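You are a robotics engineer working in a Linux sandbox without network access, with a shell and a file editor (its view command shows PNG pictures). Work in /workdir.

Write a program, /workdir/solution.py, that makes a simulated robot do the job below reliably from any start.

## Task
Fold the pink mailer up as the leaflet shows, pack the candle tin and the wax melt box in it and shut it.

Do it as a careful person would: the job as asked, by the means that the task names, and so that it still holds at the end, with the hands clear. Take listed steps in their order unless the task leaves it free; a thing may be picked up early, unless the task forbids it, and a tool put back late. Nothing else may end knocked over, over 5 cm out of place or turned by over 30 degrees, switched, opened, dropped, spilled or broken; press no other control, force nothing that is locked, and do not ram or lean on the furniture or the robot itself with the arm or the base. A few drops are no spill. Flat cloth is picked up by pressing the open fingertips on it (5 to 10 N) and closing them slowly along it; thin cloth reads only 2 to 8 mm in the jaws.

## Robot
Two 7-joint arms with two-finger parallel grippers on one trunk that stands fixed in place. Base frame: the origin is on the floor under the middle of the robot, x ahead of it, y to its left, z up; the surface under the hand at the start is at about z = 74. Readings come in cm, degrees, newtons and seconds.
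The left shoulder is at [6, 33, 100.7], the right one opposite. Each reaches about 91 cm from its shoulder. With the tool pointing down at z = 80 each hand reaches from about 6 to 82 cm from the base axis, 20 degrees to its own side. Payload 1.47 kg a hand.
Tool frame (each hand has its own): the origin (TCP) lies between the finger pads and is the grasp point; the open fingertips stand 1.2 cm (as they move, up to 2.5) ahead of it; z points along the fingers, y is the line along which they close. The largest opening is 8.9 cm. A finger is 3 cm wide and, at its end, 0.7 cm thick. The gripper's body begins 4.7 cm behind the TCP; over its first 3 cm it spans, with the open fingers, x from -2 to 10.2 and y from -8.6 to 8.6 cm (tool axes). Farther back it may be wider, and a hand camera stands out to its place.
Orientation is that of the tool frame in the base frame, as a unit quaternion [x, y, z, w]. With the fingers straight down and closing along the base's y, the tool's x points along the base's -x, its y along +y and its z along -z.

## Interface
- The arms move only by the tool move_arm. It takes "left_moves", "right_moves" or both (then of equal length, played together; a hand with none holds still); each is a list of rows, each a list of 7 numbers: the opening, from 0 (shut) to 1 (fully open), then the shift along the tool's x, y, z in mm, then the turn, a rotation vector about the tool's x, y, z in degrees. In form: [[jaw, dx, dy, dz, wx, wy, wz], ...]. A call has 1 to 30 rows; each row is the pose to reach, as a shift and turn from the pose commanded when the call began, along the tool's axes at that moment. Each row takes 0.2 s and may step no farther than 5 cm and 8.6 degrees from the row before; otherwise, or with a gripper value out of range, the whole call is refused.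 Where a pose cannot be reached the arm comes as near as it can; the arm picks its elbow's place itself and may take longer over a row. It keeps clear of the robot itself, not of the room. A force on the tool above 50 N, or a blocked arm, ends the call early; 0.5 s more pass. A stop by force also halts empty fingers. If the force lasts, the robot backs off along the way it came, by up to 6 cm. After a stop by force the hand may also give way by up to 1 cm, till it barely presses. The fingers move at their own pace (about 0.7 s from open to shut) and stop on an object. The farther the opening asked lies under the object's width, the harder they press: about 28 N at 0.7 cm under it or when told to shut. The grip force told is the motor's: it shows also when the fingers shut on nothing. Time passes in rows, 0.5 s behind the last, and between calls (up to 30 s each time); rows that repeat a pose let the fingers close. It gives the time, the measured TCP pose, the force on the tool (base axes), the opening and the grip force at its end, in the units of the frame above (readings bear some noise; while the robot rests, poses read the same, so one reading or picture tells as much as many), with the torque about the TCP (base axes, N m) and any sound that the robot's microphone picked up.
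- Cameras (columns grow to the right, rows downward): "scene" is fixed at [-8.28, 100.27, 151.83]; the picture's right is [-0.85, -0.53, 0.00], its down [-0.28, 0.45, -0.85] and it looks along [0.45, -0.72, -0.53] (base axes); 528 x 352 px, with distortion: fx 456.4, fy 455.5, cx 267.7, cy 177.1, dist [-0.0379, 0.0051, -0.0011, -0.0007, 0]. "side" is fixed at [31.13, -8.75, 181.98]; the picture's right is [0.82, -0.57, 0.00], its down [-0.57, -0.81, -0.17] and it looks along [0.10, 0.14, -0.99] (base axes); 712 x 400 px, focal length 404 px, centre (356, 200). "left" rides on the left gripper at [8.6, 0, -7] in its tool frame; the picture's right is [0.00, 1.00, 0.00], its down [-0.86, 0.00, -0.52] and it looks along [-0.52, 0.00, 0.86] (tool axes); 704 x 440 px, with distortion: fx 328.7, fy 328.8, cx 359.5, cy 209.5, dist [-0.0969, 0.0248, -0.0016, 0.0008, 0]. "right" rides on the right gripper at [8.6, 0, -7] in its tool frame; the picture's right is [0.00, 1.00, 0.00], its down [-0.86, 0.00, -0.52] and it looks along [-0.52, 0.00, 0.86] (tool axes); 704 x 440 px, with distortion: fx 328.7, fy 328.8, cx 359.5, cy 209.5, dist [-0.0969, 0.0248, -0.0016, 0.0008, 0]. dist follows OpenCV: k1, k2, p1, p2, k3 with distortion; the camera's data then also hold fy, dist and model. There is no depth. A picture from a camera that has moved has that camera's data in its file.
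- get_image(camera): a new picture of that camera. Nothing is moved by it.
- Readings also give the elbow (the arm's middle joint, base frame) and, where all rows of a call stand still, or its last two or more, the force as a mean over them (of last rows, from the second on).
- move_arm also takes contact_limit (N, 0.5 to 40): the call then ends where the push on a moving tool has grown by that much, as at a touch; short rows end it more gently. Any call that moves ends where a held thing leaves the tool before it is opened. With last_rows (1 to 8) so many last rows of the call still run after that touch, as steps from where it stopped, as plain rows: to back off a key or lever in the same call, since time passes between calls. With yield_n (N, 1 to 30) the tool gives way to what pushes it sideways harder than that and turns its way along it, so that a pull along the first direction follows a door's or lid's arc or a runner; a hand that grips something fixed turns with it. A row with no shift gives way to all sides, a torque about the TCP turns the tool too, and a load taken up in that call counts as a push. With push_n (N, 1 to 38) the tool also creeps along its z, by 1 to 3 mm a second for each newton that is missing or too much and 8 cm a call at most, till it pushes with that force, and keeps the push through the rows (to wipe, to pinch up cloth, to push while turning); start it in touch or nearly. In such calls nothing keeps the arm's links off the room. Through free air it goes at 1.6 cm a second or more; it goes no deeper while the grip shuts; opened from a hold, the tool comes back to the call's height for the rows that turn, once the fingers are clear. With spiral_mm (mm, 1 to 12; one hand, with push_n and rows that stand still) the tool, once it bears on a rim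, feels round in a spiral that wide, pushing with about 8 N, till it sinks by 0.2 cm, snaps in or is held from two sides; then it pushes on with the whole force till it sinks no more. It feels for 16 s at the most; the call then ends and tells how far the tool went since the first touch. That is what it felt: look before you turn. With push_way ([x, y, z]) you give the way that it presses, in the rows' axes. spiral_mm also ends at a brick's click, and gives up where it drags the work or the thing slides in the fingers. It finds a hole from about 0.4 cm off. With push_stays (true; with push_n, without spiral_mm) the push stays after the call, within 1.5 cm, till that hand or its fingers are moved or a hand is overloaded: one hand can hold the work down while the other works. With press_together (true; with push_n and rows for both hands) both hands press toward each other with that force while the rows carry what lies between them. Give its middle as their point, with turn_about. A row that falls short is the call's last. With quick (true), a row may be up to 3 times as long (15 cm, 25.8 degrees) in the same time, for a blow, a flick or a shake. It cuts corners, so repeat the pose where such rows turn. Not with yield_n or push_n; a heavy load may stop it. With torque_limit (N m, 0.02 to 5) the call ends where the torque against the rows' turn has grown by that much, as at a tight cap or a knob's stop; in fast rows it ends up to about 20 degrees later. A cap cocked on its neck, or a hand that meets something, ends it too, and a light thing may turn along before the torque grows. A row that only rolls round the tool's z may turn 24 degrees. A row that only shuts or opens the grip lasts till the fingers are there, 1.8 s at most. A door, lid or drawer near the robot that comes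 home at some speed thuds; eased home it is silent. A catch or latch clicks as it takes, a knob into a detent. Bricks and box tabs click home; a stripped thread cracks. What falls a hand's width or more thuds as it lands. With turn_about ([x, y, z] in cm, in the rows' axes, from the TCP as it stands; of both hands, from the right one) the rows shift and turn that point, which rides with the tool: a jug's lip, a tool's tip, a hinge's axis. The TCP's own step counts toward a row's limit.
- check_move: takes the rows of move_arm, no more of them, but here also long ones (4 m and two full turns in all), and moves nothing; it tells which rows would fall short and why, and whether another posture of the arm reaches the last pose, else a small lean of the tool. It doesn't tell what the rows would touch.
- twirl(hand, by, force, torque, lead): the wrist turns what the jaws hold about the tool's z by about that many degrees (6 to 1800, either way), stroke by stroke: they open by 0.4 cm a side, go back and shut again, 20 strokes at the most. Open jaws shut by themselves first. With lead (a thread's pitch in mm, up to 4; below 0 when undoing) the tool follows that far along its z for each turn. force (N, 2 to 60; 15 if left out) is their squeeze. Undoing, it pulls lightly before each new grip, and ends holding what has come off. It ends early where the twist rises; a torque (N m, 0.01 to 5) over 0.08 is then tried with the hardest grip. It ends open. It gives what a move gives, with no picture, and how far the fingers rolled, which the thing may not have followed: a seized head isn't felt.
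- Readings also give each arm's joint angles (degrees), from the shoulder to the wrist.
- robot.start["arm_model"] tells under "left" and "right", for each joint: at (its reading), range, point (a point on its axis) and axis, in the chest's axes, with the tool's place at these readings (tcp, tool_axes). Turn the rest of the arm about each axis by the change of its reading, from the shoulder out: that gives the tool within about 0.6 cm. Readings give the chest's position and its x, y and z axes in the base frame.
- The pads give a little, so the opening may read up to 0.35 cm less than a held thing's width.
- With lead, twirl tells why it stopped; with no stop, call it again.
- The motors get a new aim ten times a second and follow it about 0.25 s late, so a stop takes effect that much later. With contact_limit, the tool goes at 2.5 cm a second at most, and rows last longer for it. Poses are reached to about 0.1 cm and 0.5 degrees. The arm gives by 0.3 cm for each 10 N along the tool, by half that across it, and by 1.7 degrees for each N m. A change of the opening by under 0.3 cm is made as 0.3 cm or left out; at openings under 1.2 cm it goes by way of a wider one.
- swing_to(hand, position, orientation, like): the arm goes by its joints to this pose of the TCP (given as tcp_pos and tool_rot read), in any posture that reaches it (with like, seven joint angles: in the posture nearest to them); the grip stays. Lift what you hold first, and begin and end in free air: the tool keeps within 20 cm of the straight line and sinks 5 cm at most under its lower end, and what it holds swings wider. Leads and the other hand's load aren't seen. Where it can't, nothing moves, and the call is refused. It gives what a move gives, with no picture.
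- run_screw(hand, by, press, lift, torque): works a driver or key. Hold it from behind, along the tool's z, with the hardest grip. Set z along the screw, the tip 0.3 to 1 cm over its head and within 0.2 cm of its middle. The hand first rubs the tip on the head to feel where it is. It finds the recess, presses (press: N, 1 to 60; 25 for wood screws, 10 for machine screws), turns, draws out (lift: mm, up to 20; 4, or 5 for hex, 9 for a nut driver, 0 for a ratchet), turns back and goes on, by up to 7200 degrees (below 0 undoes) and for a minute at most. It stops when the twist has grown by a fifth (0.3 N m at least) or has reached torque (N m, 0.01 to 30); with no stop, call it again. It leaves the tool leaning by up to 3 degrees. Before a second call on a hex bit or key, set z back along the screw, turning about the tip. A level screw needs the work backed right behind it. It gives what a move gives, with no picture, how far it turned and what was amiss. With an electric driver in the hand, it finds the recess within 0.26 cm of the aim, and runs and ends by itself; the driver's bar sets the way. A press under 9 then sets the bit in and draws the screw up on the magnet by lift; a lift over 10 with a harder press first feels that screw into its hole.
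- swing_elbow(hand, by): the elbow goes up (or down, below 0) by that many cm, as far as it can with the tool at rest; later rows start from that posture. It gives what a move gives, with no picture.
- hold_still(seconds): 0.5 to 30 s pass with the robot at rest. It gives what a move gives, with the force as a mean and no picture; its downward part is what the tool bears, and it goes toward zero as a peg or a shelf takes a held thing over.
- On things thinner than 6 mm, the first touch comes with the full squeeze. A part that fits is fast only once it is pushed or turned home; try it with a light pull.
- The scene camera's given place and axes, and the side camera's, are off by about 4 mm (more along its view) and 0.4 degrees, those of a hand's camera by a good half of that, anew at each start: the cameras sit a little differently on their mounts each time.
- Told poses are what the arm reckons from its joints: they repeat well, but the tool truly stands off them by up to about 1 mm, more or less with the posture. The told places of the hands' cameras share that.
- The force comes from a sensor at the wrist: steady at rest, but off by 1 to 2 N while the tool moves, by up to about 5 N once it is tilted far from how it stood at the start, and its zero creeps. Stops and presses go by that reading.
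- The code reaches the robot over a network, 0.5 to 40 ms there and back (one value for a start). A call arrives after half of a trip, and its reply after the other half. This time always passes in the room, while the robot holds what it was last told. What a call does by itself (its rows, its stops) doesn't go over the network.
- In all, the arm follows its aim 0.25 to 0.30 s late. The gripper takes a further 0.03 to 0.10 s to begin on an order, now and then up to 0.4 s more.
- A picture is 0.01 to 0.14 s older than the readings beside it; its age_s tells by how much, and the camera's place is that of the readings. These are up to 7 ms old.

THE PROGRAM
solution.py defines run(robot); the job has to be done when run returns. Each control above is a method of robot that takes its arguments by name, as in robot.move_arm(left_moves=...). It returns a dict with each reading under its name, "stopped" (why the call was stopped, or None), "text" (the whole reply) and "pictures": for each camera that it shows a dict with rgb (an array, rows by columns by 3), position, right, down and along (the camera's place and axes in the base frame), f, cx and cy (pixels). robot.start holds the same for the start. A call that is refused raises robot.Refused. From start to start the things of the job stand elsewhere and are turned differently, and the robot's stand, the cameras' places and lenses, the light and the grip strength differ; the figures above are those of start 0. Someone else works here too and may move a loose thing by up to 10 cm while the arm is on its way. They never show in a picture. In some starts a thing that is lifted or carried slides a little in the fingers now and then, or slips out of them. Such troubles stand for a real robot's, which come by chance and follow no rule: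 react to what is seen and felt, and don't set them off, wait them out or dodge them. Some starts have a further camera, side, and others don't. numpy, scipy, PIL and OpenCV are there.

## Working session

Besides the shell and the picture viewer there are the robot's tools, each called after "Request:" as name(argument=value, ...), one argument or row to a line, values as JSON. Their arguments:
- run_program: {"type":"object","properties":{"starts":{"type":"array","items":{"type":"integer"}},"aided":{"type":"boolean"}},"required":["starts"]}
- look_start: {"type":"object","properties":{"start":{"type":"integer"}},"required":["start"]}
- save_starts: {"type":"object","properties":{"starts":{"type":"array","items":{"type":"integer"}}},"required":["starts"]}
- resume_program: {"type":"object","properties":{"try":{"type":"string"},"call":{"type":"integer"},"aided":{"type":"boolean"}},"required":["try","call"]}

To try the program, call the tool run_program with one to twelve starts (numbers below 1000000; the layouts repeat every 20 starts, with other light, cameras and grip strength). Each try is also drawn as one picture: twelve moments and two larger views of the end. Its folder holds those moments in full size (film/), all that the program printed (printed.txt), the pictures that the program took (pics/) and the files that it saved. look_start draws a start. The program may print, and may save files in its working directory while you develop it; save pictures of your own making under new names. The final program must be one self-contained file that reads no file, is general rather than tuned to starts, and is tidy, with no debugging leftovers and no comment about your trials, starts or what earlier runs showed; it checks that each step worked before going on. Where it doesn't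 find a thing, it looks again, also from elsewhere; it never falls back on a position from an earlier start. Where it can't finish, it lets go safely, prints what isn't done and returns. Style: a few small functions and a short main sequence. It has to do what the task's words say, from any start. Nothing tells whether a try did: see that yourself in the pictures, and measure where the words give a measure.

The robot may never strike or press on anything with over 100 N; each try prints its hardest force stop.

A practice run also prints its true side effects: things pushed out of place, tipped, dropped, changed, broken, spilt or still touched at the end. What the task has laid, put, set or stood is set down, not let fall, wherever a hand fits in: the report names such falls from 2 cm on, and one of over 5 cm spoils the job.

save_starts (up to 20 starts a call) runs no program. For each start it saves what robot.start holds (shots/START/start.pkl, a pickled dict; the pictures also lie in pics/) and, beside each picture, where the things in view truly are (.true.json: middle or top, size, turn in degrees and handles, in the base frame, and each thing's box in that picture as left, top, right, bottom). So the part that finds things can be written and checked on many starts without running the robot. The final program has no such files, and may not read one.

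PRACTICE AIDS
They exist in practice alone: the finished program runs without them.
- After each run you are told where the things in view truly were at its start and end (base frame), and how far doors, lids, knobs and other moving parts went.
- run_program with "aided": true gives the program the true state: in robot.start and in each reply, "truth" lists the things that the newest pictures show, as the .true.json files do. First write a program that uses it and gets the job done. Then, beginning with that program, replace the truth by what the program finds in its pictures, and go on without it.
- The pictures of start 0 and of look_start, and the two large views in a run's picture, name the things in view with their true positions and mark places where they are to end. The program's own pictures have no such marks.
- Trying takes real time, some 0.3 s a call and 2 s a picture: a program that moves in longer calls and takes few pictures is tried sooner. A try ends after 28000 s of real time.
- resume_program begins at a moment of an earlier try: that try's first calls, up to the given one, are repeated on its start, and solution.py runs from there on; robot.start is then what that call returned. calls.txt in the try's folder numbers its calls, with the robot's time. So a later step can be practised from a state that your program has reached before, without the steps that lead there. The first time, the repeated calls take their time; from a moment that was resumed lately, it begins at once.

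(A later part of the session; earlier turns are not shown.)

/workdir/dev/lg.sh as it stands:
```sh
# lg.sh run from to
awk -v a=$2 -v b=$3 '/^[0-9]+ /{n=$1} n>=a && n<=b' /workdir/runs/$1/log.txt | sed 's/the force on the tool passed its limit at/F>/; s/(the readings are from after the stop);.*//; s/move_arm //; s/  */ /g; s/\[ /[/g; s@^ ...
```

```bash
cd /workdir && cat src/c_skills.py
```

```text
# ---------------------------------------------------------------- moving and holding the mailer

def hold(arms, hand, point, R, force=15):
    """Pins the card to the table with the shut fingers."""
    spot = tip_on(point, -Z, R, 0)
    arms.go(hand, spot.by(9 * Z), spot.by(0.7 * Z))
    arms.press(hand, force)


def brace(arms, hand, M):
    """Steadies the box with two fingertips on a side wall's top."""
    s = SIDE[hand]
    spot = tip_at(M(-2.2, 8.85 * s, 7.5), M.R @ tool(270 * s, 0, 20 * s), 3.55, x=-1.55)
    arms.go(hand, spot.by(5 * Z + 4 * s * M.v), spot.by(0.7 * Z), spot.by(0.7 * Z))
    arms.press(hand, 14)


def clamp(arms, hand, M):
    """Steadies the box by gripping a finished side wall."""
    spot = tip_at(M(0.5, 9 * SIDE[hand], 3.5), M.R @ tool(0, -15), 3.5)
    arms.go(hand, spot.by(9 * Z), spot, spot.jaws(0.5), spot.jaws(0.5))


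def drag(arms, M, goal):
    """Slides the flat blank toward goal under two fingers, which overshoot because they slip."""
    far = max(np.linalg.norm(goal(6, v) - M(6, v)) for v in (-12, 12))
    gain, u = min(1.3 + 0.3 / far, 14 / far), np.clip(50 - (M.x + goal.x) / 2, 0, 9)
    way = [Frame(*(np.array([M.x, M.y, M.yaw]) * (1 - t) + t * np.array([goal.x, goal.y, goal.yaw])))
           for t in np.linspace(0, gain, int(gain * far) + 3)]
    spots = {h: [tip_at(F(u, 11.5 * s), tool(270 * s), 0) for F in way] for h, s in SIDE.items()}
    arms.move({h: [spots[h][0].by(4 * Z), spots[h][0].by(0.7 * Z)] for h in SIDE})
    arms.move({h: [arms.pose[h]] * 3 for h in SIDE}, push_n=7)
    arms.move({h: [q.by((arms.pose[h].p - q.p) * Z) for q in spots[h][1:] + spots[h][-1:]] for h in SIDE}, push_n=7)


def on_front_wall(M, hand, wall):
    return tip_at(M(-5.65, 3.2 * SIDE[hand], 0.15) + 4.3 * M.R @ ray(wall), M.R @ tool(270, wall - 90), 0)


def seize_front(arms, hand, M, wall):
    """Grips the raised front wall, coming from the front to keep clear of the lid."""
    grip = on_front_wall(M, hand, wall)
    above = grip.by(4.5 * M.R @ ray(wall)).jaws(3.8)
    arms.go(hand, above.by(3 * Z - 3 * M.u), above, grip.jaws(3.8), grip, grip)
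    if arms.opening(hand) < 0.12:
        raise Trouble('the fingers missed the front wall')


def release_front(arms, hand):
    loose = arms.pose[hand].jaws(3)
    above = loose.by(-4.5 * loose.R @ Z)
    arms.go(hand, loose, loose, above, above.by(3 * Z - 3 * X))


def tow(arms, M, wall, goal):
    """Slides the mailer to goal by its front wall."""
    seize_front(arms, 'right', M, wall)
    arms.go('right', on_front_wall(goal, 'right', wall), step=1.2)
    release_front(arms, 'right')


# ---------------------------------------------------------------- folding

def raise_front(arms, M, angle):
    """A slanted pad catches the front wall's edge, which has to overhang or stand up, and sweeps it over."""
    F = M.sub(-5.65, -3.2, 0)
    R = F.R @ tool(270, -22)

    def pose(a, deeper=0.0):
        reach, face = np.interp(a, [35, 60], [1.3, 1.6]), 0.15 * Z - 0.15 * ray(a + 90)
        back = reach if a < 68 else 0
        point = face + (6.85 - reach + back) * ray(a) + deeper * ray(max(a, 68) + 90)
        return tip_at(F(*point), R, 4.44, -1, back=back)

    ready = pose(angle, -0.35 - angle / 30)
    sweep = [a for a in (*range(0, 50, 5), *range(50, 140, 10), 136, 140, 140) if a >= angle]
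    arms.go('right', ready.by(-10 * R @ Z))     # the jaws narrow first, to fit between table and robot
    arms.go('right', ready.by(-2 * R @ Z), ready, *[pose(a, 0.2) for a in sweep])
    arms.wait(7)
    arms.go('right', *[pose(a) for a in range(130, 60, -10)])


def prise(arms, hand, F, length, yaw, angle=0.0, top=45, dwell=0):
    """One fingertip pins a flap at its crease, the other pad grips its free edge, and the hand rocks back.

    F lies on the crease with u pointing away from the flap."""
    pivot, tilt = np.array([0.9 if angle else 0.6, 0, 0.3]), 0.0 if angle else -1.8

    def span(lean):
        along, edge = rot(Y, lean) @ X, pivot + rot(Y, lean) @ [-0.6, 0, length * sin(angle)] - 0.15 * Z
        return along @ edge + np.sqrt((along @ edge) ** 2 - edge @ edge + length ** 2)

    def pose(lean, shift, slack):
        pin = F(*(pivot + rot(Y, lean) @ [-0.6, 0, 0])) + shift
        at = tip_at(pin, F.R @ tool(yaw, lean + tilt), span(lean) + max(slack, -0.2), -1 if yaw == 90 else 1)
        return at.jaws(span(0 if lean < 25 or top < 30 else top) + slack)

    arms.go(hand, pose(0, 8 * Z, 0.4), *[pose(0, 0.6 * Z, 0.4)] * 2)
    free, unloaded = arms.force(hand), arms.moment(hand)
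    if not arms.feel(hand, -1.6 * Z):
        raise Trouble('no table under the fingers')
    level, light = (arms.pose[hand].p - pose(0, 0 * Z, 0.4).p) * Z, arms.force(hand) - free
    probe = level - 0.45 * Z
    arms.go(hand, *[pose(0, probe, 0.4)] * 3)

    # The probing press tells how deep 20 N lie and whether both fingertips bear.
    f, m = arms.force(hand) - free, arms.moment(hand) - unloaded
    stiffness, load = np.clip((f[2] - light[2]) / 0.39, 12, 40), max(f[2], 5)
    down = probe - (20 - f[2]) / stiffness * Z + f * [1, 1, 0] / load * 0.67
    if not angle:
        lever = (m @ F.v + 0.02 * f @ F.u) / load / 0.035
        more = np.clip(0.6 * (lever + 0.4), -0.5, 1.0)
        tilt, down = tilt + more, down - 0.06 * more * Z
    arms.go(hand, pose(0, probe, 0.4), *[pose(0, probe, -0.1)] * 2, pose(0.3, (down + probe) / 2, -0.1),
            *[pose(0.6, down, -0.55)] * 2)

    leans = [*np.arange(1.5, 24, 1.5), *np.linspace(24, top, 8 if top > 30 else 2), *[top] * 7]
    lost = arms.go(hand, *[pose(a, down + F.u * min(0.7, a / 10, 0.2 + a / 50), -0.55) for a in leans], holding=True)
    if dwell and not lost:
        arms.wait(dwell)
    if lost or arms.grip(hand) < 3:
        raise Trouble('the edge slipped off the pad')
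    rest = max(2, top - 0.42 * (top + angle) - 4)
    arms.go(hand, *[pose(a, down + 0.4 * F.u, -0.55) for a in np.linspace(top, rest, 5)[1:]],
            pose(rest, (down + level) / 2, 0.3), *[pose(rest, level + h * Z, 1.4) for h in (0.3, 0.5, 6)])


def raise_back(arms, M, wall, tuck):
    """Takes the raised tuck flap, at angle tuck to the table, and pulls lid and back wall over with it."""
    def hinge(a):
        return M(5.65, 0, 0.15) + 17.9 * M.R @ ray(180 - a)

    upright, depth = max(75, tuck), min(3.2, 17.9 * sin(wall) + 6.24 * sin(tuck) + 0.1)
    R = M.R @ tool(90, 90 - upright)

    def seize(a, slack=0.0):
        edge = hinge(wall) + M.R @ (6.24 * ray(180 - a) + 0.15 * ray(270 - a))
        gap = (depth * sin(upright - a) + 0.3) / cos(upright - a) if a < upright else 0
        return tip_at(edge - slack * R @ Y, R, gap + 2 * slack, -1, back=depth)

    def pull(a, bend=None):
        bend = bend or np.interp(a, [0, 75, 140], [75, 100, 103])
        return seize(upright).about(hinge(wall), -M.v, bend - upright).by(hinge(a) - hinge(wall)).jaws(0)

    arms.go('left', seize(tuck, 1.5).by(6 * Z), seize(tuck, 1.5), seize(tuck, 0.4),
            *[seize(a, -0.2) for a in np.linspace(tuck, upright, 7)], *[pull(wall, upright)] * 2)
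    if arms.opening('left') < 0.12:
        raise Trouble('the fingers missed the tuck flap')
    if arms.go('left', *[pull(a) for a in np.linspace(wall, 143, 30)[1:]], pull(143), holding=True):
        raise Trouble('the tuck flap slipped')
    arms.wait(7)
    arms.go('left', *[pull(a, 103) for a in np.linspace(135, 83, 9)], *[pull(83, 90)] * 2)
    arms.go('left', *[pull(83, 90).jaws(3.5)] * 2, pull(83, 90).jaws(3.5).by(6 * Z))


def bend_ear(arms, hand, M, end, wall, top):
    """The shut fingers sweep an ear of the front (end -1) or back (end 1) wall inward."""
    s = SIDE[hand]
    inward, out = M.R @ (ray(wall + 90) * [-end, 1, 1]), s * M.v
    hinge = M(5.65 * end, 9 * s, 0.15) + 3.6 * M.R @ (ray(wall) * [-end, 1, 1])

    def pose(a, clear=0.0):
        push = cos(a) * inward - sin(a) * out
        R = M.R @ rot(Z, s * end * np.interp(a, [60, 160], [0, 20])) @ tool(90 * s, 0, 58 * s)
        return tip_on(hinge + 3.8 * (cos(a) * out + sin(a) * inward) - (0.15 + clear) * push, push, R, 0, x=1.55)

    ready = pose(0, 0.9)
    arms.go(hand, ready.by(8 * out + 6 * Z), ready.by(3 * out + 1.5 * Z), ready,
            *[pose(a) for a in np.linspace(0, top, 13)], pose(top))
    arms.wait(5)
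    arms.go(hand, *[pose(a) for a in np.linspace(top, 70, 6)], pose(70, 0.5).by(7 * out + 4 * Z))


def pull_upright(arms, hand, M, front, back):
    """Two fingertips on the ears' top edges draw the leaning front and back walls upright."""
    s = SIDE[hand]

    def pose(t):
        (u0, h0), (u1, h1) = [(5.65 + 5.7 * cos(a) - 4.1 * sin(a), 0.15 + 5.7 * sin(a) + 4.1 * cos(a))
                              for a in (front + t * (92 - front), back + t * (92 - back))]
        R = M.R @ tool(270 * s, -np.degrees(np.arctan2(h1 - h0, u0 + u1)), 6 * s)
        return tip_at(M((u1 - u0) / 2, 9.4 * s, (h0 + h1) / 2), R, min(OPEN, u0 + u1 - 1))

    arms.go(hand, arms.pose[hand].by(11 * Z), pose(0).by(5 * Z), *[pose(0).by(0.7 * Z)] * 2)
    touch, shift = arms.bear(hand, 14)
    down = (touch.p + shift - pose(0).p) * Z
    arms.go(hand, *[pose(min(t, 1)).by(down) for t in np.arange(0, 1.5, 0.2)])


class SideWall:
    """Rolls a side wall up and over. Its shape is given by the outer wall's angle and the inner wall's bend."""

    def __init__(self, arms, hand, M):
        self.arms, self.hand, self.s, self.clicks = arms, hand, SIDE[hand], arms.clicks
        self.F = M.sub(0.5, 9.33 * self.s, -90 * self.s)

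    def pose(self, outer, bend, lean, over, gap=0.0, deeper=0.0):
        """The leading finger against the inner wall, reaching `over` past its edge."""
        top = max(min(12, bend / 4), bend - 130)
        edge = 0.15 * Z + 6.9 * ray(outer) + 0.68 * ray(outer + top) + 6.74 * ray(outer + bend)
        slope = max(outer + bend, 90 + lean)
        point = edge - 0.15 * ray(outer + bend + 90) - over * ray(slope) + deeper * ray(slope + 90)
        R = self.F.R @ tool(90 * self.s, lean, -self.s * np.interp(bend, [110, 150], [0, 22]))
        return tip_on(self.F(*point), self.F.R @ ray(slope + 90), R, gap, -self.s)

    def astride(self, bend):
        """As pose, with the trailing finger backing the upright outer wall."""
        lean, clear, gap = np.interp(bend, [75, 135], [-35, 0]), np.interp(bend, [65, 90], [0.8, 0]), 4.4
        for _ in range(6):
            p, R, _ = self.pose(90, bend, lean, 2.5, gap)
            u = max(self.F.local(p + R @ [x, self.s * gap / 2, tip_length(gap)])[0] for x in (-1.55, 1.55))
            gap = float(np.clip(gap + (u + 0.15 + clear) / cos(lean), 0, OPEN))
        return self.pose(90, bend, lean, 2.5, gap)

    def lift(self, outer, bend):
        """Gets behind the inner wall's raised edge and pushes the whole wall up."""
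        def pose(a, deeper):
            return self.pose(a, np.interp(a, [outer, 70], [bend, 60]), np.interp(a, [0, 30], [-25, -35]),
                             np.interp(a, [0, 25], [1.0, 2.5]), np.interp(a, [30, 70], [0, 6.4]), deeper)

        sweep = [pose(a, np.interp(a - outer, [6, 24], [0.7, 0.15]))
                 for a in (*range(3, 24, 3), *np.linspace(24, 90, 10), 90) if a > outer]
        self.arms.go(self.hand, *[pose(outer, -1.2).by(h * Z) for h in (9, 2, 0.7)],
                     pose(outer, -0.2).by(0.15 * Z), pose(outer, 0.4), *sweep)
        self.arms.go(self.hand, *[self.astride(b) for b in (*range(68, 111, 7), 110)])

    def catch(self, outer):
        """Stands a rolled wall up again that has sprung half open."""
        way = [self.astride(110).about(self.F(0, 0, 0.15), self.F.v, a - 90) for a in np.linspace(outer - 10, 90, 12)]
        self.arms.go(self.hand, way[0].by(-8 * way[0].R @ Z), *way)

    def roll(self):
        p, R, gap = self.astride(150)
        high = self.F.local(p + R @ Z * tip_length(gap))[2]
        pinch = [tip_at(self.F(max(w, 1) / 2 - 0.15, 0, h), R, w) for w, h in np.linspace((gap, high), (0.75, 2.7), 7)]
        self.arms.go(self.hand, *[self.astride(b) for b in np.linspace(110, 150, 7)[1:]], *pinch, pinch[-1])
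        if self.arms.opening(self.hand) < 0.85:
            raise Trouble('the wall is not in the jaws')

    def push(self, most):
        """One small step toward a straight press on the wall's top."""
        missing = self.arms.force(self.hand) - 44 * Z
        lower = self.arms.pose[self.hand].by(most * missing / max(11, np.linalg.norm(missing)))
        self.arms.go(self.hand, lower, lower, step=0.15, holding=True)

    def lock(self):
        """Presses with the palm until both tabs click. If they stick it grips anew, loosely, as tight pads rub."""
        arms, hand = self.arms, self.hand
        for k in range(48):
            if arms.clicks >= self.clicks + 2:
                break
            if k % 14 == 7:
                eased = arms.pose[hand].by(arms.force(hand) * Z / 40)
                arms.go(hand, *[eased.jaws(gap) for gap in (1.3, 1.3, 0.85, 0.85)], holding=True)
            self.push(0.3)
        self.push(0.25)
        eased = arms.measured(hand, arms.pose[hand].gap).by(0.2 * Z)
        arms.go(hand, eased, eased, *[eased.jaws(2.7)] * 2)


def along_lid(M, angle):
    """Direction up a lid that has been shut by angle."""
    return M.R @ ray(90 - angle)


def lid_hinge(M):
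    return M(5.65, 0, 0.15) + 6.9 * along_lid(M, -2)


def bend_tuck(arms, hand, M, lid, tuck):
    """Grips the tuck flap from the side and twists it forward about its crease."""
    s, crease = SIDE[hand], lid_hinge(M) + 10.96 * along_lid(M, lid)
    R = M.R @ rot(Y, -lid - tuck) @ tool(270 * s, 0, 60 * s)
    grip = tip_at(crease + 3.2 * along_lid(M, lid + tuck) + 5 * s * M.v, R, 0)
    arms.go(hand, grip.by(-9 * R @ Z).jaws(4.4), *[grip.jaws(4.4)] * 2, grip, grip)
    if arms.opening(hand) < 0.12:
        raise Trouble('the fingers missed the tuck flap')
    twist = [grip.about(crease, -M.v, min(a, 100) - tuck) for a in np.arange(tuck, 125, 7.7)]
    if arms.go(hand, *twist, holding=True):
        raise Trouble('the tuck flap slipped')
    arms.wait(2)
    back = [grip.about(crease, -M.v, a - tuck) for a in np.linspace(100, 55, 7)]
    loose = back[-1].jaws(2.7)
    arms.go(hand, *back, loose, loose, loose.by(-9 * loose.R @ Z))


def bend_wing(arms, hand, M, lid):
    """One finger sweeps a wing forward and in while the other backs the lid."""
    s = SIDE[hand]
    out, ahead, R = s * M.v, along_lid(M, lid + 90), M.R @ tool(270 * s, 0, 55 * s)
    hinge = lid_hinge(M) + 7 * along_lid(M, lid) + 8.2 * out

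    def pose(a, clear=0.0):
        push, gap = cos(a) * ahead - sin(a) * out, 4.4 * sin(max(a, 90)) + np.interp(a, [90, 125], [1.4, 0.3])
        return tip_on(hinge + 4.4 * (cos(a) * out + sin(a) * ahead) - (0.15 + clear) * push, push, R, gap, -s, -1.55)

    arms.go(hand, pose(0, 1).by(7 * out + 5 * Z), pose(0, 1), *[pose(a) for a in range(0, 161, 10)], pose(160))
    arms.wait(6)
    arms.go(hand, *[pose(a) for a in range(160, 99, -15)], pose(90, 0.5), pose(90, 0.5).by(8 * out + 3 * Z))


def shut_lid(arms, hand, M, start, tuck):
    """One finger leads the tuck flap down behind the front wall, then the other presses the lid home."""
    s = SIDE[hand]
    way = np.array([(0, tuck, 3.5, 0), (12, tuck + 6, 3.5, 0), (25, 68, 3.5, 0), (35, 78, 3.5, 0), (42, 90, 3.5, 5),
                    (48, 103, 3.4, 12), (53, 110, 3.2, 18), (61, 111, 3.0, 25), (67, 109, 2.9, 28)])
    way[:, :2] = np.maximum(way[:, :2], [start, tuck])

    def lead(t):
        lid, flap, reach, lean = [np.interp(t, range(len(way)), column) for column in way.T]
        crease, over = lid_hinge(M) + 10.96 * along_lid(M, lid), along_lid(M, lid - 90)
        point = crease + reach * along_lid(M, lid + flap) + 0.15 * along_lid(M, lid + flap - 90)
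        gap = 5.0 if t <= 4 else ((point - crease) @ over - 0.15) / (along_lid(M, 90 + lean) @ over)
        return tip_at(point, M.R @ tool(270 * s, -lean), gap, -s)

    def press(lid):
        point = lid_hinge(M) + 7.3 * along_lid(M, lid) + 0.15 * along_lid(M, lid - 90)
        return tip_on(point, along_lid(M, lid + 90), M.R @ tool(270 * s, np.interp(lid, [67, 80], [-28, 0])), 6.66, s)

    if start < 68:
        arms.go(hand, lead(0).by(7 * Z + 16 * s * M.v), lead(0).by(7 * Z), lead(0).by(Z))
        arms.go(hand, *[lead(t) for t in np.arange(0, 8.3, 0.25)])
    else:
        arms.go(hand, press(68).by(5 * Z))
    arms.go(hand, *[press(a) for a in (*np.linspace(68, 89, 12), 89, 92, 92, 92)])
    arms.wait(8)
    arms.go(hand, press(88), press(84), step=1.5)


# ---------------------------------------------------------------- the goods

class Good(NamedTuple):
    """A thing to pack. It is gripped across its width, offset toward the robot, with the hand pitched back."""
    name: str
    find: Callable
    radius: float
    symmetry: float
    headings: tuple     # the hand's yaws to try, from the arm's direction
    offset: float
    pitch: float

    def grip(self, F, width, floor=0.0):
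        point = F(-self.offset, 0, floor + 0.45 + 1.55 * sin(self.pitch))
        return tip_at(point, F.R @ tool(0, -self.pitch), width)

    def turned(self, F, yaw):
        """The same sighting, turned by the thing's symmetry to the nearest to yaw."""
        return Sighting(F.x, F.y, F.yaw + self.symmetry * round((yaw - F.yaw) / self.symmetry), F.width)


TIN = Good('candle tin', find_tin, 2.7, 1, (-90, -50, -125), 0.0, 18)
WAX = Good('wax melt box', find_wax, 4.3, 180, (-116,), 1.0, 5)


def take(arms, good, F):
    around = good.grip(F, F.width).jaws(F.width + 2.2)
    arms.go('right', *[around.by(3.2 * Z)] * 2)
    if arms.go('right', around, step=0.5, contact_limit=8):
        raise Trouble('the fingers met something')
    arms.go('right', *[around.jaws(F.width - 0.8)] * 3)
    if abs(arms.opening('right') - F.width) > 0.45:
        raise Trouble(f'the {good.name} is not in the jaws')


def carry(arms, good, F, frames, height):
    """Lifts the thing from F, carries it through the frames and sets it down at the last one."""
    way = [good.grip(place, F.width, height) for place in (F, Frame(F.x, F.y, max(F.yaw, -120)), *frames)]
    way += [good.grip(frames[-1], F.width, 2.0)] * 2
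    lost = arms.go('right', *[pose.jaws(F.width - 0.8) for pose in way], step=3, holding=True)
    if lost or arms.opening('right') < F.width - 0.45:
        raise Trouble(f'the {good.name} slipped out')
    arms.feel('right', -3 * Z)
    loose = arms.pose['right'].jaws(F.width + 0.6)
    arms.go('right', loose, loose, loose.by(11 * Z))


def shove(arms, M, u, v, s):
    """The shut fingers push the tin from (u, v) toward the box's side s."""
    def pose(tin, h):
        return tip_at(M(u, tin - 4.5 * s, h), M.R @ tool(0, -18, 15 * s), 0)

    arms.go('right', *[pose(v - 0.6 * s, 11)] * 3, pose(v - 0.6 * s, 1.4), pose(v, 1.4))
    arms.go('right', *[pose(5.4 * s, 1.4)] * 2, pose(4.6 * s, 1.5), pose(4.6 * s, 12), step=1.0)
```

```bash
cd /workdir && cat src/d_main.py; sh dev/lg.sh 070_start41 82 90; sh dev/lg.sh 070_start75 32 40
```

```text
# ---------------------------------------------------------------- looking and checking

PLATFORM = 16.5     # x up to which the robot's own platform reaches
WORK_Y = 12.0       # the mailer is folded here, where both hands reach all of it


def azimuth(hand, point):
    return np.degrees(np.arctan2(point[1] - 33 * SIDE[hand], point[0] - 6))


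class Job:
    """What is known of the table, the mailer and the goods."""

    def __init__(self, robot):
        self.arms = Arms(robot)
        self.state = search([View(p) for p in robot.start['pictures'].values()], dict.fromkeys(PANELS, 0.0))
        self.loose = set()      # the creases whose angles are measured
        self.errors, self.goods, self.edge, self.station, self.misses = {}, {}, None, None, 0

    @property
    def M(self):
        return Frame(*(self.state[k] for k in PLACE))

    def view(self, hand):
        return View(self.arms.picture(hand), self.errors[hand])

    def lookout(self, hand, yaw):
        """The hand's place above its side of the mailer. At yaw 90 its camera is inward, at 270 outward."""
        s, M = SIDE[hand], self.M
        F = Frame(np.clip(M.x, 37, 47), np.clip(M.y, 5, 16), np.clip(M.yaw, -10, 10))
        return Pose(F(-2, 20 * s, 26), F.R @ tool(yaw * s, 0, 12 * s), OPEN)

    def face(self, **yaws):
        """Turns hands at their lookouts, elbow up."""
        for hand, yaw in yaws.items():
            goal, now = self.lookout(hand, yaw), self.arms.pose[hand]
            if rows_between(now, goal, 3) > 1 or abs(self.arms.joints(hand)[2]) > 25:
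                aside = SIDE[hand] * azimuth(hand, goal.p)
                self.arms.swing(hand, goal, [-aside, 5, 0, 120, 0, 60, yaw - aside - 180])

    def withdraw(self):
        """Lifts the hands off the work and brings them to their lookouts."""
        paths = {}
        for hand, now in self.arms.pose.items():
            yaw = SIDE[hand] * np.degrees(np.arctan2(-now.R[0, 1], now.R[1, 1]))
            paths[hand] = [now.by(max(0, TABLE + 21 - now.p[2]) * Z),
                           self.lookout(hand, np.clip((yaw + 30) % 360 - 30, 30, 290))]
        self.arms.move(paths)

    def let_go(self):
        """Sets down what the right hand carries and opens the jaws that grip something."""
        arms = self.arms
        if arms.grip('right') > 10 and arms.opening('right') > 1.6:
            arms.feel('right', (TABLE + 2 - arms.pose['right'].p[2]) * Z)
        arms.move({h: [arms.pose[h].by(0.5 * Z).jaws(min(OPEN, arms.opening(h) + 1.5 * (arms.grip(h) > 3)))] * 3
                   for h in SIDE})

    def look(self, expected=None):
        """Measures the mailer, with a closer look at what is expected to have changed."""
        self.withdraw()
        self.face(left=270, right=270)
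        expected = expected or {}
        self.loose |= set(expected) - set(PLACE)
        self.state = measure([self.view(h) for h in SIDE], self.state, expected, self.loose)

    def until(self, done, step, look, tries=3):
        """Repeats a step until a look shows that it has worked."""
        for _ in range(tries):
            if done():
                return
            try:
                step()
            except Trouble as trouble:
                print(f'Setback: {trouble}')
                self.let_go()
            look()
        if not done():
            raise Trouble('a step failed again and again')

    def bend(self, least, step, expected, tries=3):
        """Repeats a step, with the mailer at its station, until its creases have the least angle."""
        def at_station():
            self.bring(self.station, 2.2)
            step(self.M)

        self.until(lambda: all(self.state[crease] >= least for crease in expected), at_station,
                   partial(self.look, expected), tries)

    def bring(self, goal, slack):
        """Tows the mailer to goal unless it is about there."""
        def step():
            self.face(right=90)
            tow(self.arms, self.M, self.state['front wall'], goal)

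        self.until(lambda: np.linalg.norm(self.M(0, 0) - goal(0, 0)) < slack and abs(self.M.yaw - goal.yaw) < 3 * slack,
                   step, partial(self.look, {'x': goal.x, 'y': goal.y, 'yaw': goal.yaw}))

    def peer(self, good):
        """Looks for a thing inside the box; gives its place in the box's frame or None."""
        self.face(right=30)
        for v in (0, 3, -3):
            self.arms.go('right', Pose(self.M(-3, v, 22), self.M.R @ tool(0), OPEN))
            found = good.find(self.view('right'), 0.3)
            if found and (np.abs(self.M.local(found(0, 0))) < [5, 8, 1]).all():
                return tuple(self.M.local(found(0, 0))[:2])
        return None

    def seek(self, good):
        """Looks for a thing on the table from one side after the other."""
        self.withdraw()
        for hand in ('right', 'left'):
            for yaw in (30, 150, 270, 90, 210):
                self.face(**{hand: yaw})
                self.goods[good] = good.find(self.view(hand), 0)
                if self.goods[good]:
                    return
        raise Trouble(f'the {good.name} is nowhere to be seen')

    def hover(self, good, heading):
        """Comes down over the thing, looking on the way. Gives its frame if it stays in sight."""
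        F = good.turned(self.goods[good], azimuth('right', self.goods[good](0, 0)) + heading)
        self.withdraw()
        self.face(right=max(0, -F.yaw))
        for ahead, height in ((-1, 17), (1.5, 7.5)):
            self.arms.go('right', Pose(F(ahead, 0, height), F.R @ tool(0), OPEN))
            seen = self.goods[good] = good.find(self.view('right'), 0)
            if not seen or np.linalg.norm(seen(0, 0) - F(0, 0)) > 3:
                return None
            F = good.turned(seen, F.yaw)
        return F

    def pick(self, good):
        """Grips the thing where it is now, after a miss from another side. Gives its frame."""
        for _ in range(4):
            if not self.goods.get(good):
                self.seek(good)
            F = self.hover(good, good.headings[self.misses % len(good.headings)])
            self.misses += 1
            if F:
                take(self.arms, good, F)
                self.misses = 0
                return F
        raise Trouble(f'the {good.name} is not where it was seen')


# ---------------------------------------------------------------- the steps

def survey(job):
    """Finds the mailer, the table's edge and the goods, and with them how the hand cameras sit."""
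    for yaws in ((30, 150, 270), (210, 90, 30), (30, 150, 270)):
        job.errors, views = {hand: np.zeros(6) for hand in SIDE}, []
        for yaw in yaws:
            job.face(left=yaw, right=yaw)
            views += [job.view(hand) for hand in ('right', 'left')]
        job.state = refine(views, search(views, job.state), [], list(job.errors.values()))
        if match(views, job.state) > 0.9:
            break
    else:
        raise Trouble('no flat mailer is to be seen')
    job.edge = table_edge(views)
    for good in (TIN, WAX):
        job.goods[good] = next(filter(None, (good.find(view, 0) for view in views)), None)
        if not job.goods[good]:
            job.seek(good)


def box_station(job):
    return Frame(max(41.3, job.edge + 6.5), WORK_Y, 0)


def make_room(job):
    """Moves goods that lie where the hands will fold to a bare spot beside the lid."""
    M = box_station(job)

    def clearance(point):
        u, v, _ = M.local(point)
        return min(max(u - 11.5, -33 - v), max(u - 31, -20 - v))

    def park(good):
        def room(spot):
            free = np.linalg.norm(taken - spot, axis=1).min()
            return min(clearance(spot) - good.radius, free - 6.5, 1) - 0.01 * np.linalg.norm(spot - M(12, -20))

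        job.withdraw()
        job.face(right=30)
        job.arms.go('right', Pose(M(9, -29, 26), tool(0), OPEN))
        taken = clutter(job.view('right'))
        spot = max((M(u, v) for u in np.arange(9, 67 - M.x) for v in range(-40, -22)), key=room)
        carry(job.arms, good, job.pick(good), [Frame(*spot[:2], -20)], 3.4)

    def look_for(good):
        job.goods[good] = good.find(job.view('right'), 0)
        if not job.goods[good]:
            job.seek(good)

    for good in (TIN, WAX):
        job.until(lambda: clearance(job.goods[good](0, 0)) > good.radius - 1, partial(park, good),
                  partial(look_for, good), tries=6)
    job.look()


def fold_front_wall(job):
    """The flat card offers no grip, so the front wall is first slid out over the table's edge."""
    least, most = 0.9, min(2.6, job.edge - PLATFORM - 1.9)
    goal = Frame(job.edge + 12.5 - (least + most) / 2, WORK_Y, 0)

    def overhangs():
        M = job.M
        return job.state['front wall'] > 13 or (
            least < job.edge - M(-12.5, -3.2)[0] < most and abs(M.y - goal.y) < 3 and abs(M.yaw) < 4)

    def step():
        job.until(overhangs, lambda: drag(job.arms, job.M, goal), job.look, tries=10)
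        job.face(right=90)
        hold(job.arms, 'left', job.M(2.5, 5.5, 0.3), job.M.R @ tool(270, 30), 18)
        raise_front(job.arms, job.M, job.state['front wall'] * (job.state['front wall'] > 13))

    job.until(lambda: job.state['front wall'] > 68, step, partial(job.look, {'front wall': 80}), tries=4)
    x = np.clip(41.3, job.edge + 2, job.edge + 14.5)
    job.station = Frame(x, np.interp(x, [41.3, 42], [WORK_Y, WORK_Y + 5]), np.interp(x, [34.5, 39.5], [-15, 0]))
    job.bring(job.station, 1.0)


def loosen_inner_walls(job):
    """Lifts the inner walls' edges off the table while there is still room to rock the hand."""
    for side, s in SIDE.items():
        def step(M):
            job.face(left=180)
            if side == 'right':
                job.arms.go('right', job.lookout('right', 270).by(-20 * Y))
            prise(job.arms, 'left', M.sub(0, 16.91 * s, -90 * s), 6.74, 180 + 90 * s)

        job.bend(10, step, {f'{side} inner wall': 17}, tries=5)


def fold_back_wall(job):
    def loosen_tuck(M):
        angle = job.state['tuck flap'] * (job.state['tuck flap'] > 3)
        job.face(left=90)
        prise(job.arms, 'left', M.sub(23.51, 0, 180), 6.24, 270, angle, 45 if angle else 26, 2)

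    def step():
        if job.state['back wall'] < 10:
            job.bend(27, loosen_tuck, {'tuck flap': 20}, tries=8)
        job.face(left=90, right=180)
        hold(job.arms, 'right', job.M(2.5, -14.5, 0.3), job.M.R @ tool(180, 0, -30))
        raise_back(job.arms, job.M, job.state['back wall'], job.state['back wall'] + job.state['tuck flap'] - 2)

    job.until(lambda: job.state['back wall'] > 62, step, partial(job.look, {'back wall': 77, 'lid': 0, 'tuck flap': 2}))
    job.station = box_station(job)


def fold_ears(job):
    """The left ears go farther in: their side wall comes last, when the end walls stand upright."""
    for hand, top, rest in (('left', 160, 88), ('right', 140, 77)):
        def step(M):
            s = SIDE[hand]
            job.face(left=90 if hand == 'left' else 270, right=90 if hand == 'right' else 270)
            hold(job.arms, OTHER[hand], M(0, -4.5 * s, 0.3), M.R @ tool(90 * s, 0, -12 * s))
            for end, name in ((1, 'back'), (-1, 'front')):
                if job.state[f'{hand} {name} ear'] < 60:
                    bend_ear(job.arms, hand, M, end, job.state[name + ' wall'], top)

        job.bend(60, step, {f'{hand} front ear': rest, f'{hand} back ear': rest})


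def fold_side_walls(job):
    """While the first wall is rolled over its ears, the other hand pulls the end walls upright."""
    def step(hand, M):
        arms, state, wall = job.arms, job.state, SideWall(job.arms, hand, M)
        job.face(**{hand: 30, OTHER[hand]: 270 if hand == 'right' else 30})
        if hand == 'right':
            hold(arms, 'left', M(0, 5.5, 0.3), M.R @ tool(270, 0, 12))
        else:
            clamp(arms, 'right', M)
        outer = state[hand + ' outer wall']
        if outer > 38:
            wall.catch(outer)
        else:
            wall.lift(outer * (outer > 6), max(17, state[hand + ' inner wall']))
        if hand == 'right':
            pull_upright(arms, 'left', M, state['front wall'], state['back wall'])
        wall.roll()
        hidden = {f'{hand} {part}' for part in ('wall top', 'inner wall', 'front ear', 'back ear')}
        state.update(dict.fromkeys([*hidden, 'front wall', 'back wall'], 90))
        job.loose -= hidden
        wall.lock()
        if hand == 'left':
            arms.go('right', *[arms.pose['right'].jaws(2.7)] * 2)

    for hand in ('right', 'left'):
        job.bend(80, partial(step, hand), {hand + ' outer wall': 90})
    job.state.update({'front wall': 90, 'back wall': 89, 'left outer wall': 90, 'right outer wall': 90})
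    job.loose = {'lid', 'tuck flap'}


def pack(job):
    """The fingers only fit in the middle of the box, so the tin goes there first and is pushed aside."""
    inside = {}

    def put(good, u, v):
        F, M = job.pick(good), job.M
        aside = M.sub(-1.7, min(-22, M.local(F(0, 0))[1]), 0)
        carry(job.arms, good, F, [aside, M.sub(min(u, 0.8), v, 0), M.sub(u, v, 0)], 9.5)

    def stow_tin():
        if inside.get(TIN):
            shove(job.arms, job.M, *inside[TIN], 1 if inside[TIN][1] > -0.7 else -1)
        else:
            put(TIN, 2.3, 0.3)

    def check(good):
        job.look()
        inside[good], job.goods[good] = job.peer(good), None

    job.until(lambda: inside.get(TIN) and abs(inside[TIN][1]) > 4.6, stow_tin, partial(check, TIN), tries=7)
    job.until(lambda: inside.get(WAX), partial(put, WAX, -0.5, -0.6 * np.sign(inside[TIN][1])),
              partial(check, WAX), tries=6)
    job.look()


def fold_lid_flaps(job):
    def tuck(M):
        brace(job.arms, 'left', M)
        bend_tuck(job.arms, 'right', M, job.state['lid'], job.state['tuck flap'])

    def wing(hand, M):
        job.face(right=270 if hand == 'right' else 90)
        seize_front(job.arms, OTHER[hand], M, 90)
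        bend_wing(job.arms, hand, M, job.state['lid'])
        release_front(job.arms, OTHER[hand])

    job.bend(42, tuck, {'tuck flap': 56})
    for hand in ('right', 'left'):
        job.bend(85, partial(wing, hand), {hand + ' lid wing': 94})


def shut(job):
    def step():
        brace(job.arms, 'right', job.M)
        shut_lid(job.arms, 'left', job.M, job.state['lid'], job.state['tuck flap'])

    job.bring(job.station, 2.2)
    job.loose = set()
    job.until(lambda: job.state['lid'] > 84, step, partial(job.look, {'lid': 90, 'tuck flap': 90}))


STEPS = {'finding the things': survey, 'making room': make_room, 'the front wall': fold_front_wall,
         'loosening the inner walls': loosen_inner_walls, 'the back wall': fold_back_wall, 'the ears': fold_ears,
         'the side walls': fold_side_walls, 'packing': pack, 'the wings and the tuck flap': fold_lid_flaps,
         'shutting the lid': shut}


def run(robot):
    job, todo = Job(robot), dict(STEPS)
    try:
        for name, step in STEPS.items():
            step(job)
            del todo[name]
        print('The mailer is folded, packed and shut.')
    except Trouble as trouble:
        print(f'Stopping: {trouble}. Not done: {", ".join(todo)}.')
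        with suppress(Trouble):
            job.let_go()
            job.withdraw()
84 face/swing t=166.1 
 l p=[37.91 31.81 100.01] F=[-0.1 0.4 -0.3] o=8.88 g=0.1 q=[-7 -30 1 140 13 72 -12]
85 loosen_inner_walls/prise t=169.2 
 l p=[39.79 32.26 76.65] F=[0.26 0.17 -0.61] o=7.13 g=0.0 q=[-7 1 8 156 5 23 -5]
86 prise/feel t=170.9 stopped in row 6 (left hand): touch
 l p=[39.8 32.24 76.05] F=[-0.7 0.4 1.1] o=7.13 g=0.1 q=[-7 3 8 156 4 22 -5]
87 loosen_inner_walls/prise t=172.0 
 l p=[39.87 32.22 75.97] F=[-4.29 -0.22 10.13] o=7.25 g=3.7 q=[-7 3 8 156 4 21 -4]
88 loosen_inner_walls/prise t=173.7 stopped in row 6 (left hand): F> 50 N 
 l p=[40.02 32.2 76.34] F=[-1.8 0.9 3.2] o=5.8 g=1.1 q=[-7 2 8 156 5 22 -5]
[88] prise stopped in row 6 (left hand): F> 50 N 
[88] Setback: stopped in row 6 (left hand): F> 50 N 
89 loosen_inner_walls/let_go t=174.8 
 l p=[40.05 32.21 76.78] F=[-0.11 0.03 -0.33] o=5.75 g=0.2 q=[-7 1 8 156 4 23 -4]
 r p=[35.3 -8.6 100.51] F=[0.11 -0.21 -0.21] o=8.83 g=0.0 q=[33 -24 1 136 12 62 118]
90 look/withdraw t=177.4 
 l p=[37.78 31.56 99.98] F=[0. 0.2 -0.5] o=8.83 g=0.0 q=[-5 -31 0 140 12 72 -12]
 r p=[36.94 -8.18 99.98] F=[-0.4 0.1 -0.1] o=8.83 g=0.0 q=[33 -21 1 134 12 60 119]
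32 face/swing t=59.9 
 r p=[46.56 -4.08 99.99] F=[-0.6 0.4 0. ] o=8.87 g=0.2 q=[4 0 27 113 12 62 112]
[34] (53.4,21.4,4.2) e(0.1,-0.0,0.1)
[34] == 1 done t=60 
35 fold_front_wall/drag t=62.6 
 l p=[52.61 32.88 77.13] F=[-0.5 -0.3 0.2] o=0.0 g=22.3 q=[-6 19 6 129 -3 32 93]
 r p=[54.29 9.92 77.21] F=[-0.1 0.2 0.3] o=0.0 g=22.6 q=[28 49 18 80 -17 54 141]
36 fold_front_wall/drag t=63.8 
 l p=[52.58 32.87 76.73] F=[-2.13 0.07 5.14] o=0.0 g=21.8 q=[-6 20 6 129 -4 32 93]
 r p=[54.31 9.93 76.64] F=[-0.62 -0.81 2.82] o=0.0 g=21.8 q=[28 50 18 80 -17 53 141]
37 fold_front_wall/drag t=65.8 stopped in row 8 (left hand): F> 50 N 
 l p=[51.63 28. 76.74] F=[0. -0.1 0.6] o=0.0 g=21.4 q=[-1 18 7 131 -4 31 99]
 r p=[52.53 5.29 76.66] F=[-0.8 -1. 2.4] o=0.0 g=21.9 q=[24 41 18 95 -16 46 140]
[37] drag stopped in row 8 (left hand): F> 50 N 
[37] Setback: stopped in row 8 (left hand): F> 50 N 
38 fold_front_wall/let_go t=66.9 
 l p=[51.74 28.21 77.25] F=[-0.03 -0.03 -0.12] o=1.49 g=0.1 q=[-1 18 7 131 -4 32 99]
 r p=[52.57 5.36 77.09] F=[0.08 0.11 0.28] o=1.49 g=0.2 q=[24 41 18 95 -16 47 140]
39 look/withdraw t=69.8 
 l p=[43.33 35.73 99.91] F=[-0.25 -0.08 0.01] o=8.87 g=0.0 q=[-7 -19 -3 131 12 69 80]
 r p=[46.42 -4.01 100.05] F=[-0.94 0.13 0.11] o=8.87 g=0.1 q=[10 0 21 113 12 62 112]
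[41] (52.6,17.8,2.8) e(0.0,0.0,-0.3)
```

```bash
cd /workdir && ls runs | tail -15; ls runs/070_start75; cat runs/070_start75/printed.txt | tail -5; cat dev/mk.py; ls dev; cat start0/pics/000_left.true.json 2>/dev/null | head -60
```

```text
067_start16
068_start20
069_start20
070_start41
070_start43
070_start47
070_start51
070_start52
070_start53
070_start54
070_start58
070_start60
070_start69
070_start75
070_start77
calls.txt
film
film.png
job0.pkl
job1.pkl
job2.pkl
job3.pkl
job4.pkl
job5.pkl
job6.pkl
job7.pkl
job8.pkl
job9.pkl
log.txt
looks.pkl
notes.txt
pics
printed.txt
solution.py
Setback: stopped in row 8 (left hand): the force on the tool passed its limit at 50 N (the readings are from after the stop); the commanded pose is now the measured one
The mailer is folded, packed and shut.
"""mk.py [final | LAST [HELP [FIRST run]]]"""
import sys
src = ''.join(open(f'/workdir/src/{n}.py').read() for n in ('a_arms', 'b_eyes', 'c_skills', 'd_main'))
a = sys.argv[1:]
if a[0] != 'final':
    first = int(a[2]) if len(a) > 2 else 0
    saved = open(f'/workdir/runs/{a[3]}/job{first - 1}.pkl', 'rb').read() if first else None
    src += open('/workdir/dev/spy.py').read() + f'FIRST, LAST, HELP, SAVED = {first}, {a[0]}, {a[1] if len(a) > 1 else 1}, {saved!r}\n'
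open('/workdir/solution.py', 'w').write(src)
dry.py
dry2.py
dry3.py
e1.py
ev.py
fake.py
geo.py
kin.py
lg.sh
lib0.py
lib1.py
lib2.py
lib3.py
mk.py
mk.sh
mx.py
nt.sh
shots.py
spy.py
stages.py
sub.py
tt.py
tv.py
vis.py
x1.py
x2.py
x3.py
x4.py
x5.py
```

```bash
cd /workdir && sh dev/lg.sh 070_start75 192 226; cat dev/x5.py; cat dev/x4.py
```

```text
192 bear/feel t=494.7 stopped in row 7 (left hand): touch
 l p=[46.55 21.6 82.8 ] F=[0.8 0.3 2. ] o=7.28 g=1.0 q=[3 3 11 140 9 35 97]
193 pull_upright/bear t=495.8 
 l p=[46.58 21.59 82.48] F=[0.32 0.05 7.07] o=7.41 g=1.6 q=[3 4 11 140 9 35 96]
194 fold_side_walls/pull_upright t=498.0 
 l p=[46.34 21.65 81.52] F=[-1.22 0.7 12.35] o=1.67 g=0.1 q=[3 5 11 140 9 34 97]
195 fold_side_walls/roll t=501.3 
 l p=[46.34 21.64 81.52] F=[-1. 1. 11.8] o=1.67 g=0.0 q=[3 5 11 140 9 34 97]
 r p=[46.01 3.14 79.61] F=[0.4 -2.4 11.9] o=0.99 g=9.7 q=[168 -42 -116 120 -80 51 -80]
196 lock/push t=502.4 
 l p=[46.34 21.64 81.52] F=[-1.1 0.9 12.2] o=1.67 g=0.0 q=[3 5 11 140 9 34 97]
 r p=[46.04 3.11 79.17] F=[1.2 -0.7 8.7] o=0.93 g=7.0 q=[168 -43 -117 120 -81 51 -80]
197 lock/push t=503.6 
 l p=[46.34 21.64 81.52] F=[-1.2 1.1 12.2] o=1.67 g=0.0 q=[3 5 11 140 9 34 97]
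 r p=[46.02 3.1 78.88] F=[1.5 -0.9 8.8] o=0.93 g=7.5 q=[168 -44 -116 120 -82 52 -79]
198 lock/push t=504.7 
 l p=[46.34 21.64 81.52] F=[-1.1 1.1 11.9] o=1.67 g=0.1 q=[3 5 11 140 9 34 97]
 r p=[46.04 3.09 78.57] F=[1.1 -0.9 9. ] o=0.93 g=7.6 q=[168 -45 -116 120 -83 52 -79]
199 lock/push t=505.9 
 l p=[46.34 21.64 81.52] F=[-1. 1. 11.9] o=1.67 g=0.1 q=[3 5 11 140 9 34 97]
 r p=[46.03 3.09 78.28] F=[1. -0.8 9.3] o=0.93 g=7.4 q=[168 -45 -117 120 -83 52 -79]
200 lock/push t=507.0 
 l p=[46.34 21.64 81.52] F=[-0.8 1. 11.7] o=1.67 g=0.1 q=[3 5 11 140 9 34 97]
 r p=[46.05 3.1 78.22] F=[0. -2.9 14.5] o=0.93 g=6.8 q=[168 -45 -117 120 -83 52 -79]
201 lock/push t=508.1 
 l p=[46.34 21.64 81.52] F=[-0.6 0.8 11.6] o=1.67 g=0.0 q=[3 5 11 140 9 34 97]
 r p=[46.05 3.1 78.12] F=[-0.7 -3.8 17.9] o=0.93 g=7.6 q=[168 -45 -117 120 -83 52 -79]
202 lock/push t=509.3 heard: click, click
 l p=[46.34 21.64 81.52] F=[-0.5 0.7 11.5] o=1.67 g=0.0 q=[3 5 11 140 9 34 97]
 r p=[46.04 3.11 77.98] F=[-1.3 -3.8 20.7] o=0.96 g=7.1 q=[168 -46 -117 120 -83 52 -79]
[202] push heard: click, click
203 lock/push t=510.4 
 l p=[46.34 21.64 81.52] F=[-0.4 1. 11.3] o=1.67 g=0.1 q=[3 5 11 140 9 34 97]
 r p=[46.04 3.12 77.95] F=[-1.7 -5.1 25. ] o=0.96 g=7.4 q=[167 -48 -114 120 -85 55 -78]
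204 fold_side_walls/lock t=511.9 
 l p=[46.34 21.63 81.52] F=[-1.28 0.74 12.13] o=1.67 g=0.1 q=[3 5 11 140 9 34 97]
 r p=[46.02 3.11 78.16] F=[1.31 0.65 -0.45] o=2.73 g=0.0 q=[167 -48 -114 120 -85 55 -78]
205 look/withdraw t=515.1 
 l p=[44.16 32.1 99.94] F=[-0.13 -0.04 0.49] o=8.87 g=0.1 q=[-4 -17 -1 130 12 70 81]
 r p=[44.52 -7.94 100. ] F=[-1.03 0.26 -0.37] o=8.87 g=0.1 q=[121 -50 -71 119 -41 73 -87]
206 face/swing t=519.7 
 r p=[44.56 -7.98 99.95] F=[-0.6 0.7 -0.5] o=8.87 g=0.0 q=[32 -7 -4 121 11 61 113]
[208] (46.3,12.2,1.1) e(0.0,-0.0,0.0) LFE=86/79 LBE=86/90 ROW=90/89 RWT=79/90 RIW=100/90
209 face/swing t=525.8 
 l p=[43.95 32.2 99.97] F=[0. -0.3 0.2] o=8.87 g=0.2 q=[14 -19 -18 130 7 68 -154]
210 face/swing t=531.2 
 r p=[44.73 -7.77 100.03] F=[-0.6 0.6 -0.8] o=8.87 g=0.1 q=[35 -7 -7 121 11 61 -128]
211 fold_side_walls/clamp t=535.2 
 r p=[46.38 3.14 79.84] F=[0.63 0.51 -0.69] o=0.96 g=19.0 q=[44 22 0 122 -22 26 -118]
212 fold_side_walls/lift t=542.0 
 l p=[46.57 24.38 84.17] F=[0.5 0.3 2. ] o=6.39 g=0.0 q=[91 -61 -94 140 -39 44 -154]
213 fold_side_walls/lift t=543.2 
 l p=[46.61 21.79 83.55] F=[0.2 -0.1 2.3] o=6.39 g=1.3 q=[95 -60 -96 140 -40 40 -150]
214 fold_side_walls/lift t=545.3 
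 l p=[46.71 20.24 82.36] F=[-0.5 -0.4 1.8] o=4.15 g=0.7 q=[107 -42 -96 138 -43 42 -137]
215 fold_side_walls/roll t=548.7 
 l p=[45.82 21.13 79.36] F=[-0.8 3.2 12.3] o=0.93 g=10.3 q=[121 -15 -111 149 -80 18 -96]
216 lock/push t=549.8 
 l p=[45.86 21.12 79.16] F=[-2. 3.2 13.9] o=0.93 g=10.8 q=[122 -16 -112 148 -82 18 -94]
217 lock/push t=550.9 
 l p=[45.87 21.13 78.95] F=[0.2 2.1 14.3] o=0.93 g=10.4 q=[123 -16 -112 148 -84 18 -93]
218 lock/push t=552.1 
 l p=[45.86 21.14 78.61] F=[0.4 1.9 14.1] o=0.93 g=11.0 q=[124 -17 -114 148 -86 19 -91]
219 lock/push t=553.2 
 l p=[45.88 21.13 78.35] F=[-0.7 1.9 14.1] o=0.93 g=10.7 q=[124 -18 -114 148 -87 20 -91]
220 lock/push t=554.4 
 l p=[45.88 21.15 78.22] F=[-1. 2.8 19.7] o=0.93 g=10.5 q=[126 -18 -116 147 -87 19 -90]
221 lock/push t=555.5 
 l p=[45.87 21.17 78.08] F=[-0.9 2.2 24.3] o=0.93 g=12.1 q=[126 -19 -116 147 -87 20 -90]
222 lock/push t=556.7 heard: click, click
 l p=[45.88 21.14 77.95] F=[-3.3 3.1 31.6] o=0.96 g=11.6 q=[126 -19 -116 147 -87 20 -90]
[222] push heard: click, click
223 lock/push t=557.9 
 l p=[45.89 21.16 77.86] F=[-2.7 2.4 35.4] o=0.96 g=11.7 q=[126 -19 -116 147 -87 20 -91]
224 fold_side_walls/lock t=559.4 
 l p=[45.89 21.07 78.08] F=[0.21 0.34 0.51] o=2.67 g=0.0 q=[126 -19 -115 147 -87 20 -90]
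225 fold_side_walls t=560.6 
 r p=[46.4 3.17 79.84] F=[0.61 0.42 -0.64] o=2.64 g=0.0 q=[44 22 0 122 -22 27 -118]
226 look/withdraw t=564.0 
 l p=[43.91 32.08 100.04] F=[-0.37 0.09 0.45] o=8.87 g=0.0 q=[71 -46 -60 129 -28 75 -123]
 r p=[44.74 -7.87 99.99] F=[-1.31 0.18 -0.8 ] o=8.83 g=0.0 q=[32 -7 -4 121 12 61 -128]
def run(robot):
    arms = Arms(robot); out = open('o.txt', 'w', buffering=1); hand = 'right'
    arms.pose[hand] = arms.pose[hand].jaws(0.75); arms.pose['left'] = arms.pose['left'].jaws(arms.opening('left'))
    def truth():
        T = {t['name']: t for c in ('left',) for t in robot.get_image(camera=c).get('truth', [])}
        return [T.get(f'pink mailer {n}', {}).get('now') for n in ('right outer wall', 'right wall top', 'right inner wall')]
    def show(tag):
        print(tag, np.array(arms.last[hand + '_tcp_pos']), arms.force(hand), arms.opening(hand), arms.grip(hand), 'clicks', arms.clicks, (arms.last['stopped'] or '')[:40], truth() if arms.clicks else '', file=out)
    wall = SideWall(arms, hand, Frame(41, 12, 0))
    show('start')
    up = arms.pose[hand].by(1.2 * Z)
    arms.go(hand, up, up, *[up.jaws(1.3)] * 2, *[up.jaws(0.85)] * 2, holding=True); show('regrip')
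    for k in range(10):
        wall.push(0.3); show(k)
        if arms.clicks > 1: break
    wall.push(0.25); show('on')
def run(robot):
    arms = Arms(robot); out = open('o.txt', 'w', buffering=1); hand = 'left'
    arms.pose[hand] = arms.pose[hand].jaws(0.75); arms.pose['right'] = arms.pose['right'].jaws(0.5)
    def truth():
        T = {t['name']: t for c in ('scene',) for t in robot.get_image(camera=c).get('truth', [])}
        return [T.get(f'pink mailer {hand} {n}', {}).get('now') for n in ('outer wall', 'wall top', 'inner wall')]
    def show(tag):
        print(tag, arms.last['time'], 'cmd', arms.pose[hand].p, np.array(arms.last[hand + '_tcp_pos']), arms.force(hand), arms.opening(hand), 'clicks', arms.clicks, (arms.last['stopped'] or '')[:50], truth(), file=out)
    for k in range(9):
        missing = arms.force(hand) - 44 * Z
        arms.go(hand, *[arms.pose[hand].by(0.3 * missing / max(11, np.linalg.norm(missing)))] * 2, step=0.15, holding=True)
        if k > 2: show(k)
    keep = arms.pose[hand]
    eased = arms.measured(hand, 0.75).by(0.3 * Z)
    arms.go(hand, eased, eased); show('eased')
    arms.go(hand, *[eased.jaws(2.7)] * 3); show('open')
    top = eased.p - 4.7 * eased.R @ Z
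    for tilt in (4, 8):
        p = eased.jaws(2.7).about(top, X, tilt)
        arms.go(hand, p, p); show(f'tilt {tilt}')
        for k in range(5):
            missing = (arms.force(hand) - 36 * Z) * Z
            arms.go(hand, *[arms.pose[hand].by(0.3 * missing / max(11, np.linalg.norm(missing)))] * 2, step=0.15, holding=True)
            show(k)
        arms.go(hand, p, p); show('off')
    arms.wait(10); show('later')
```

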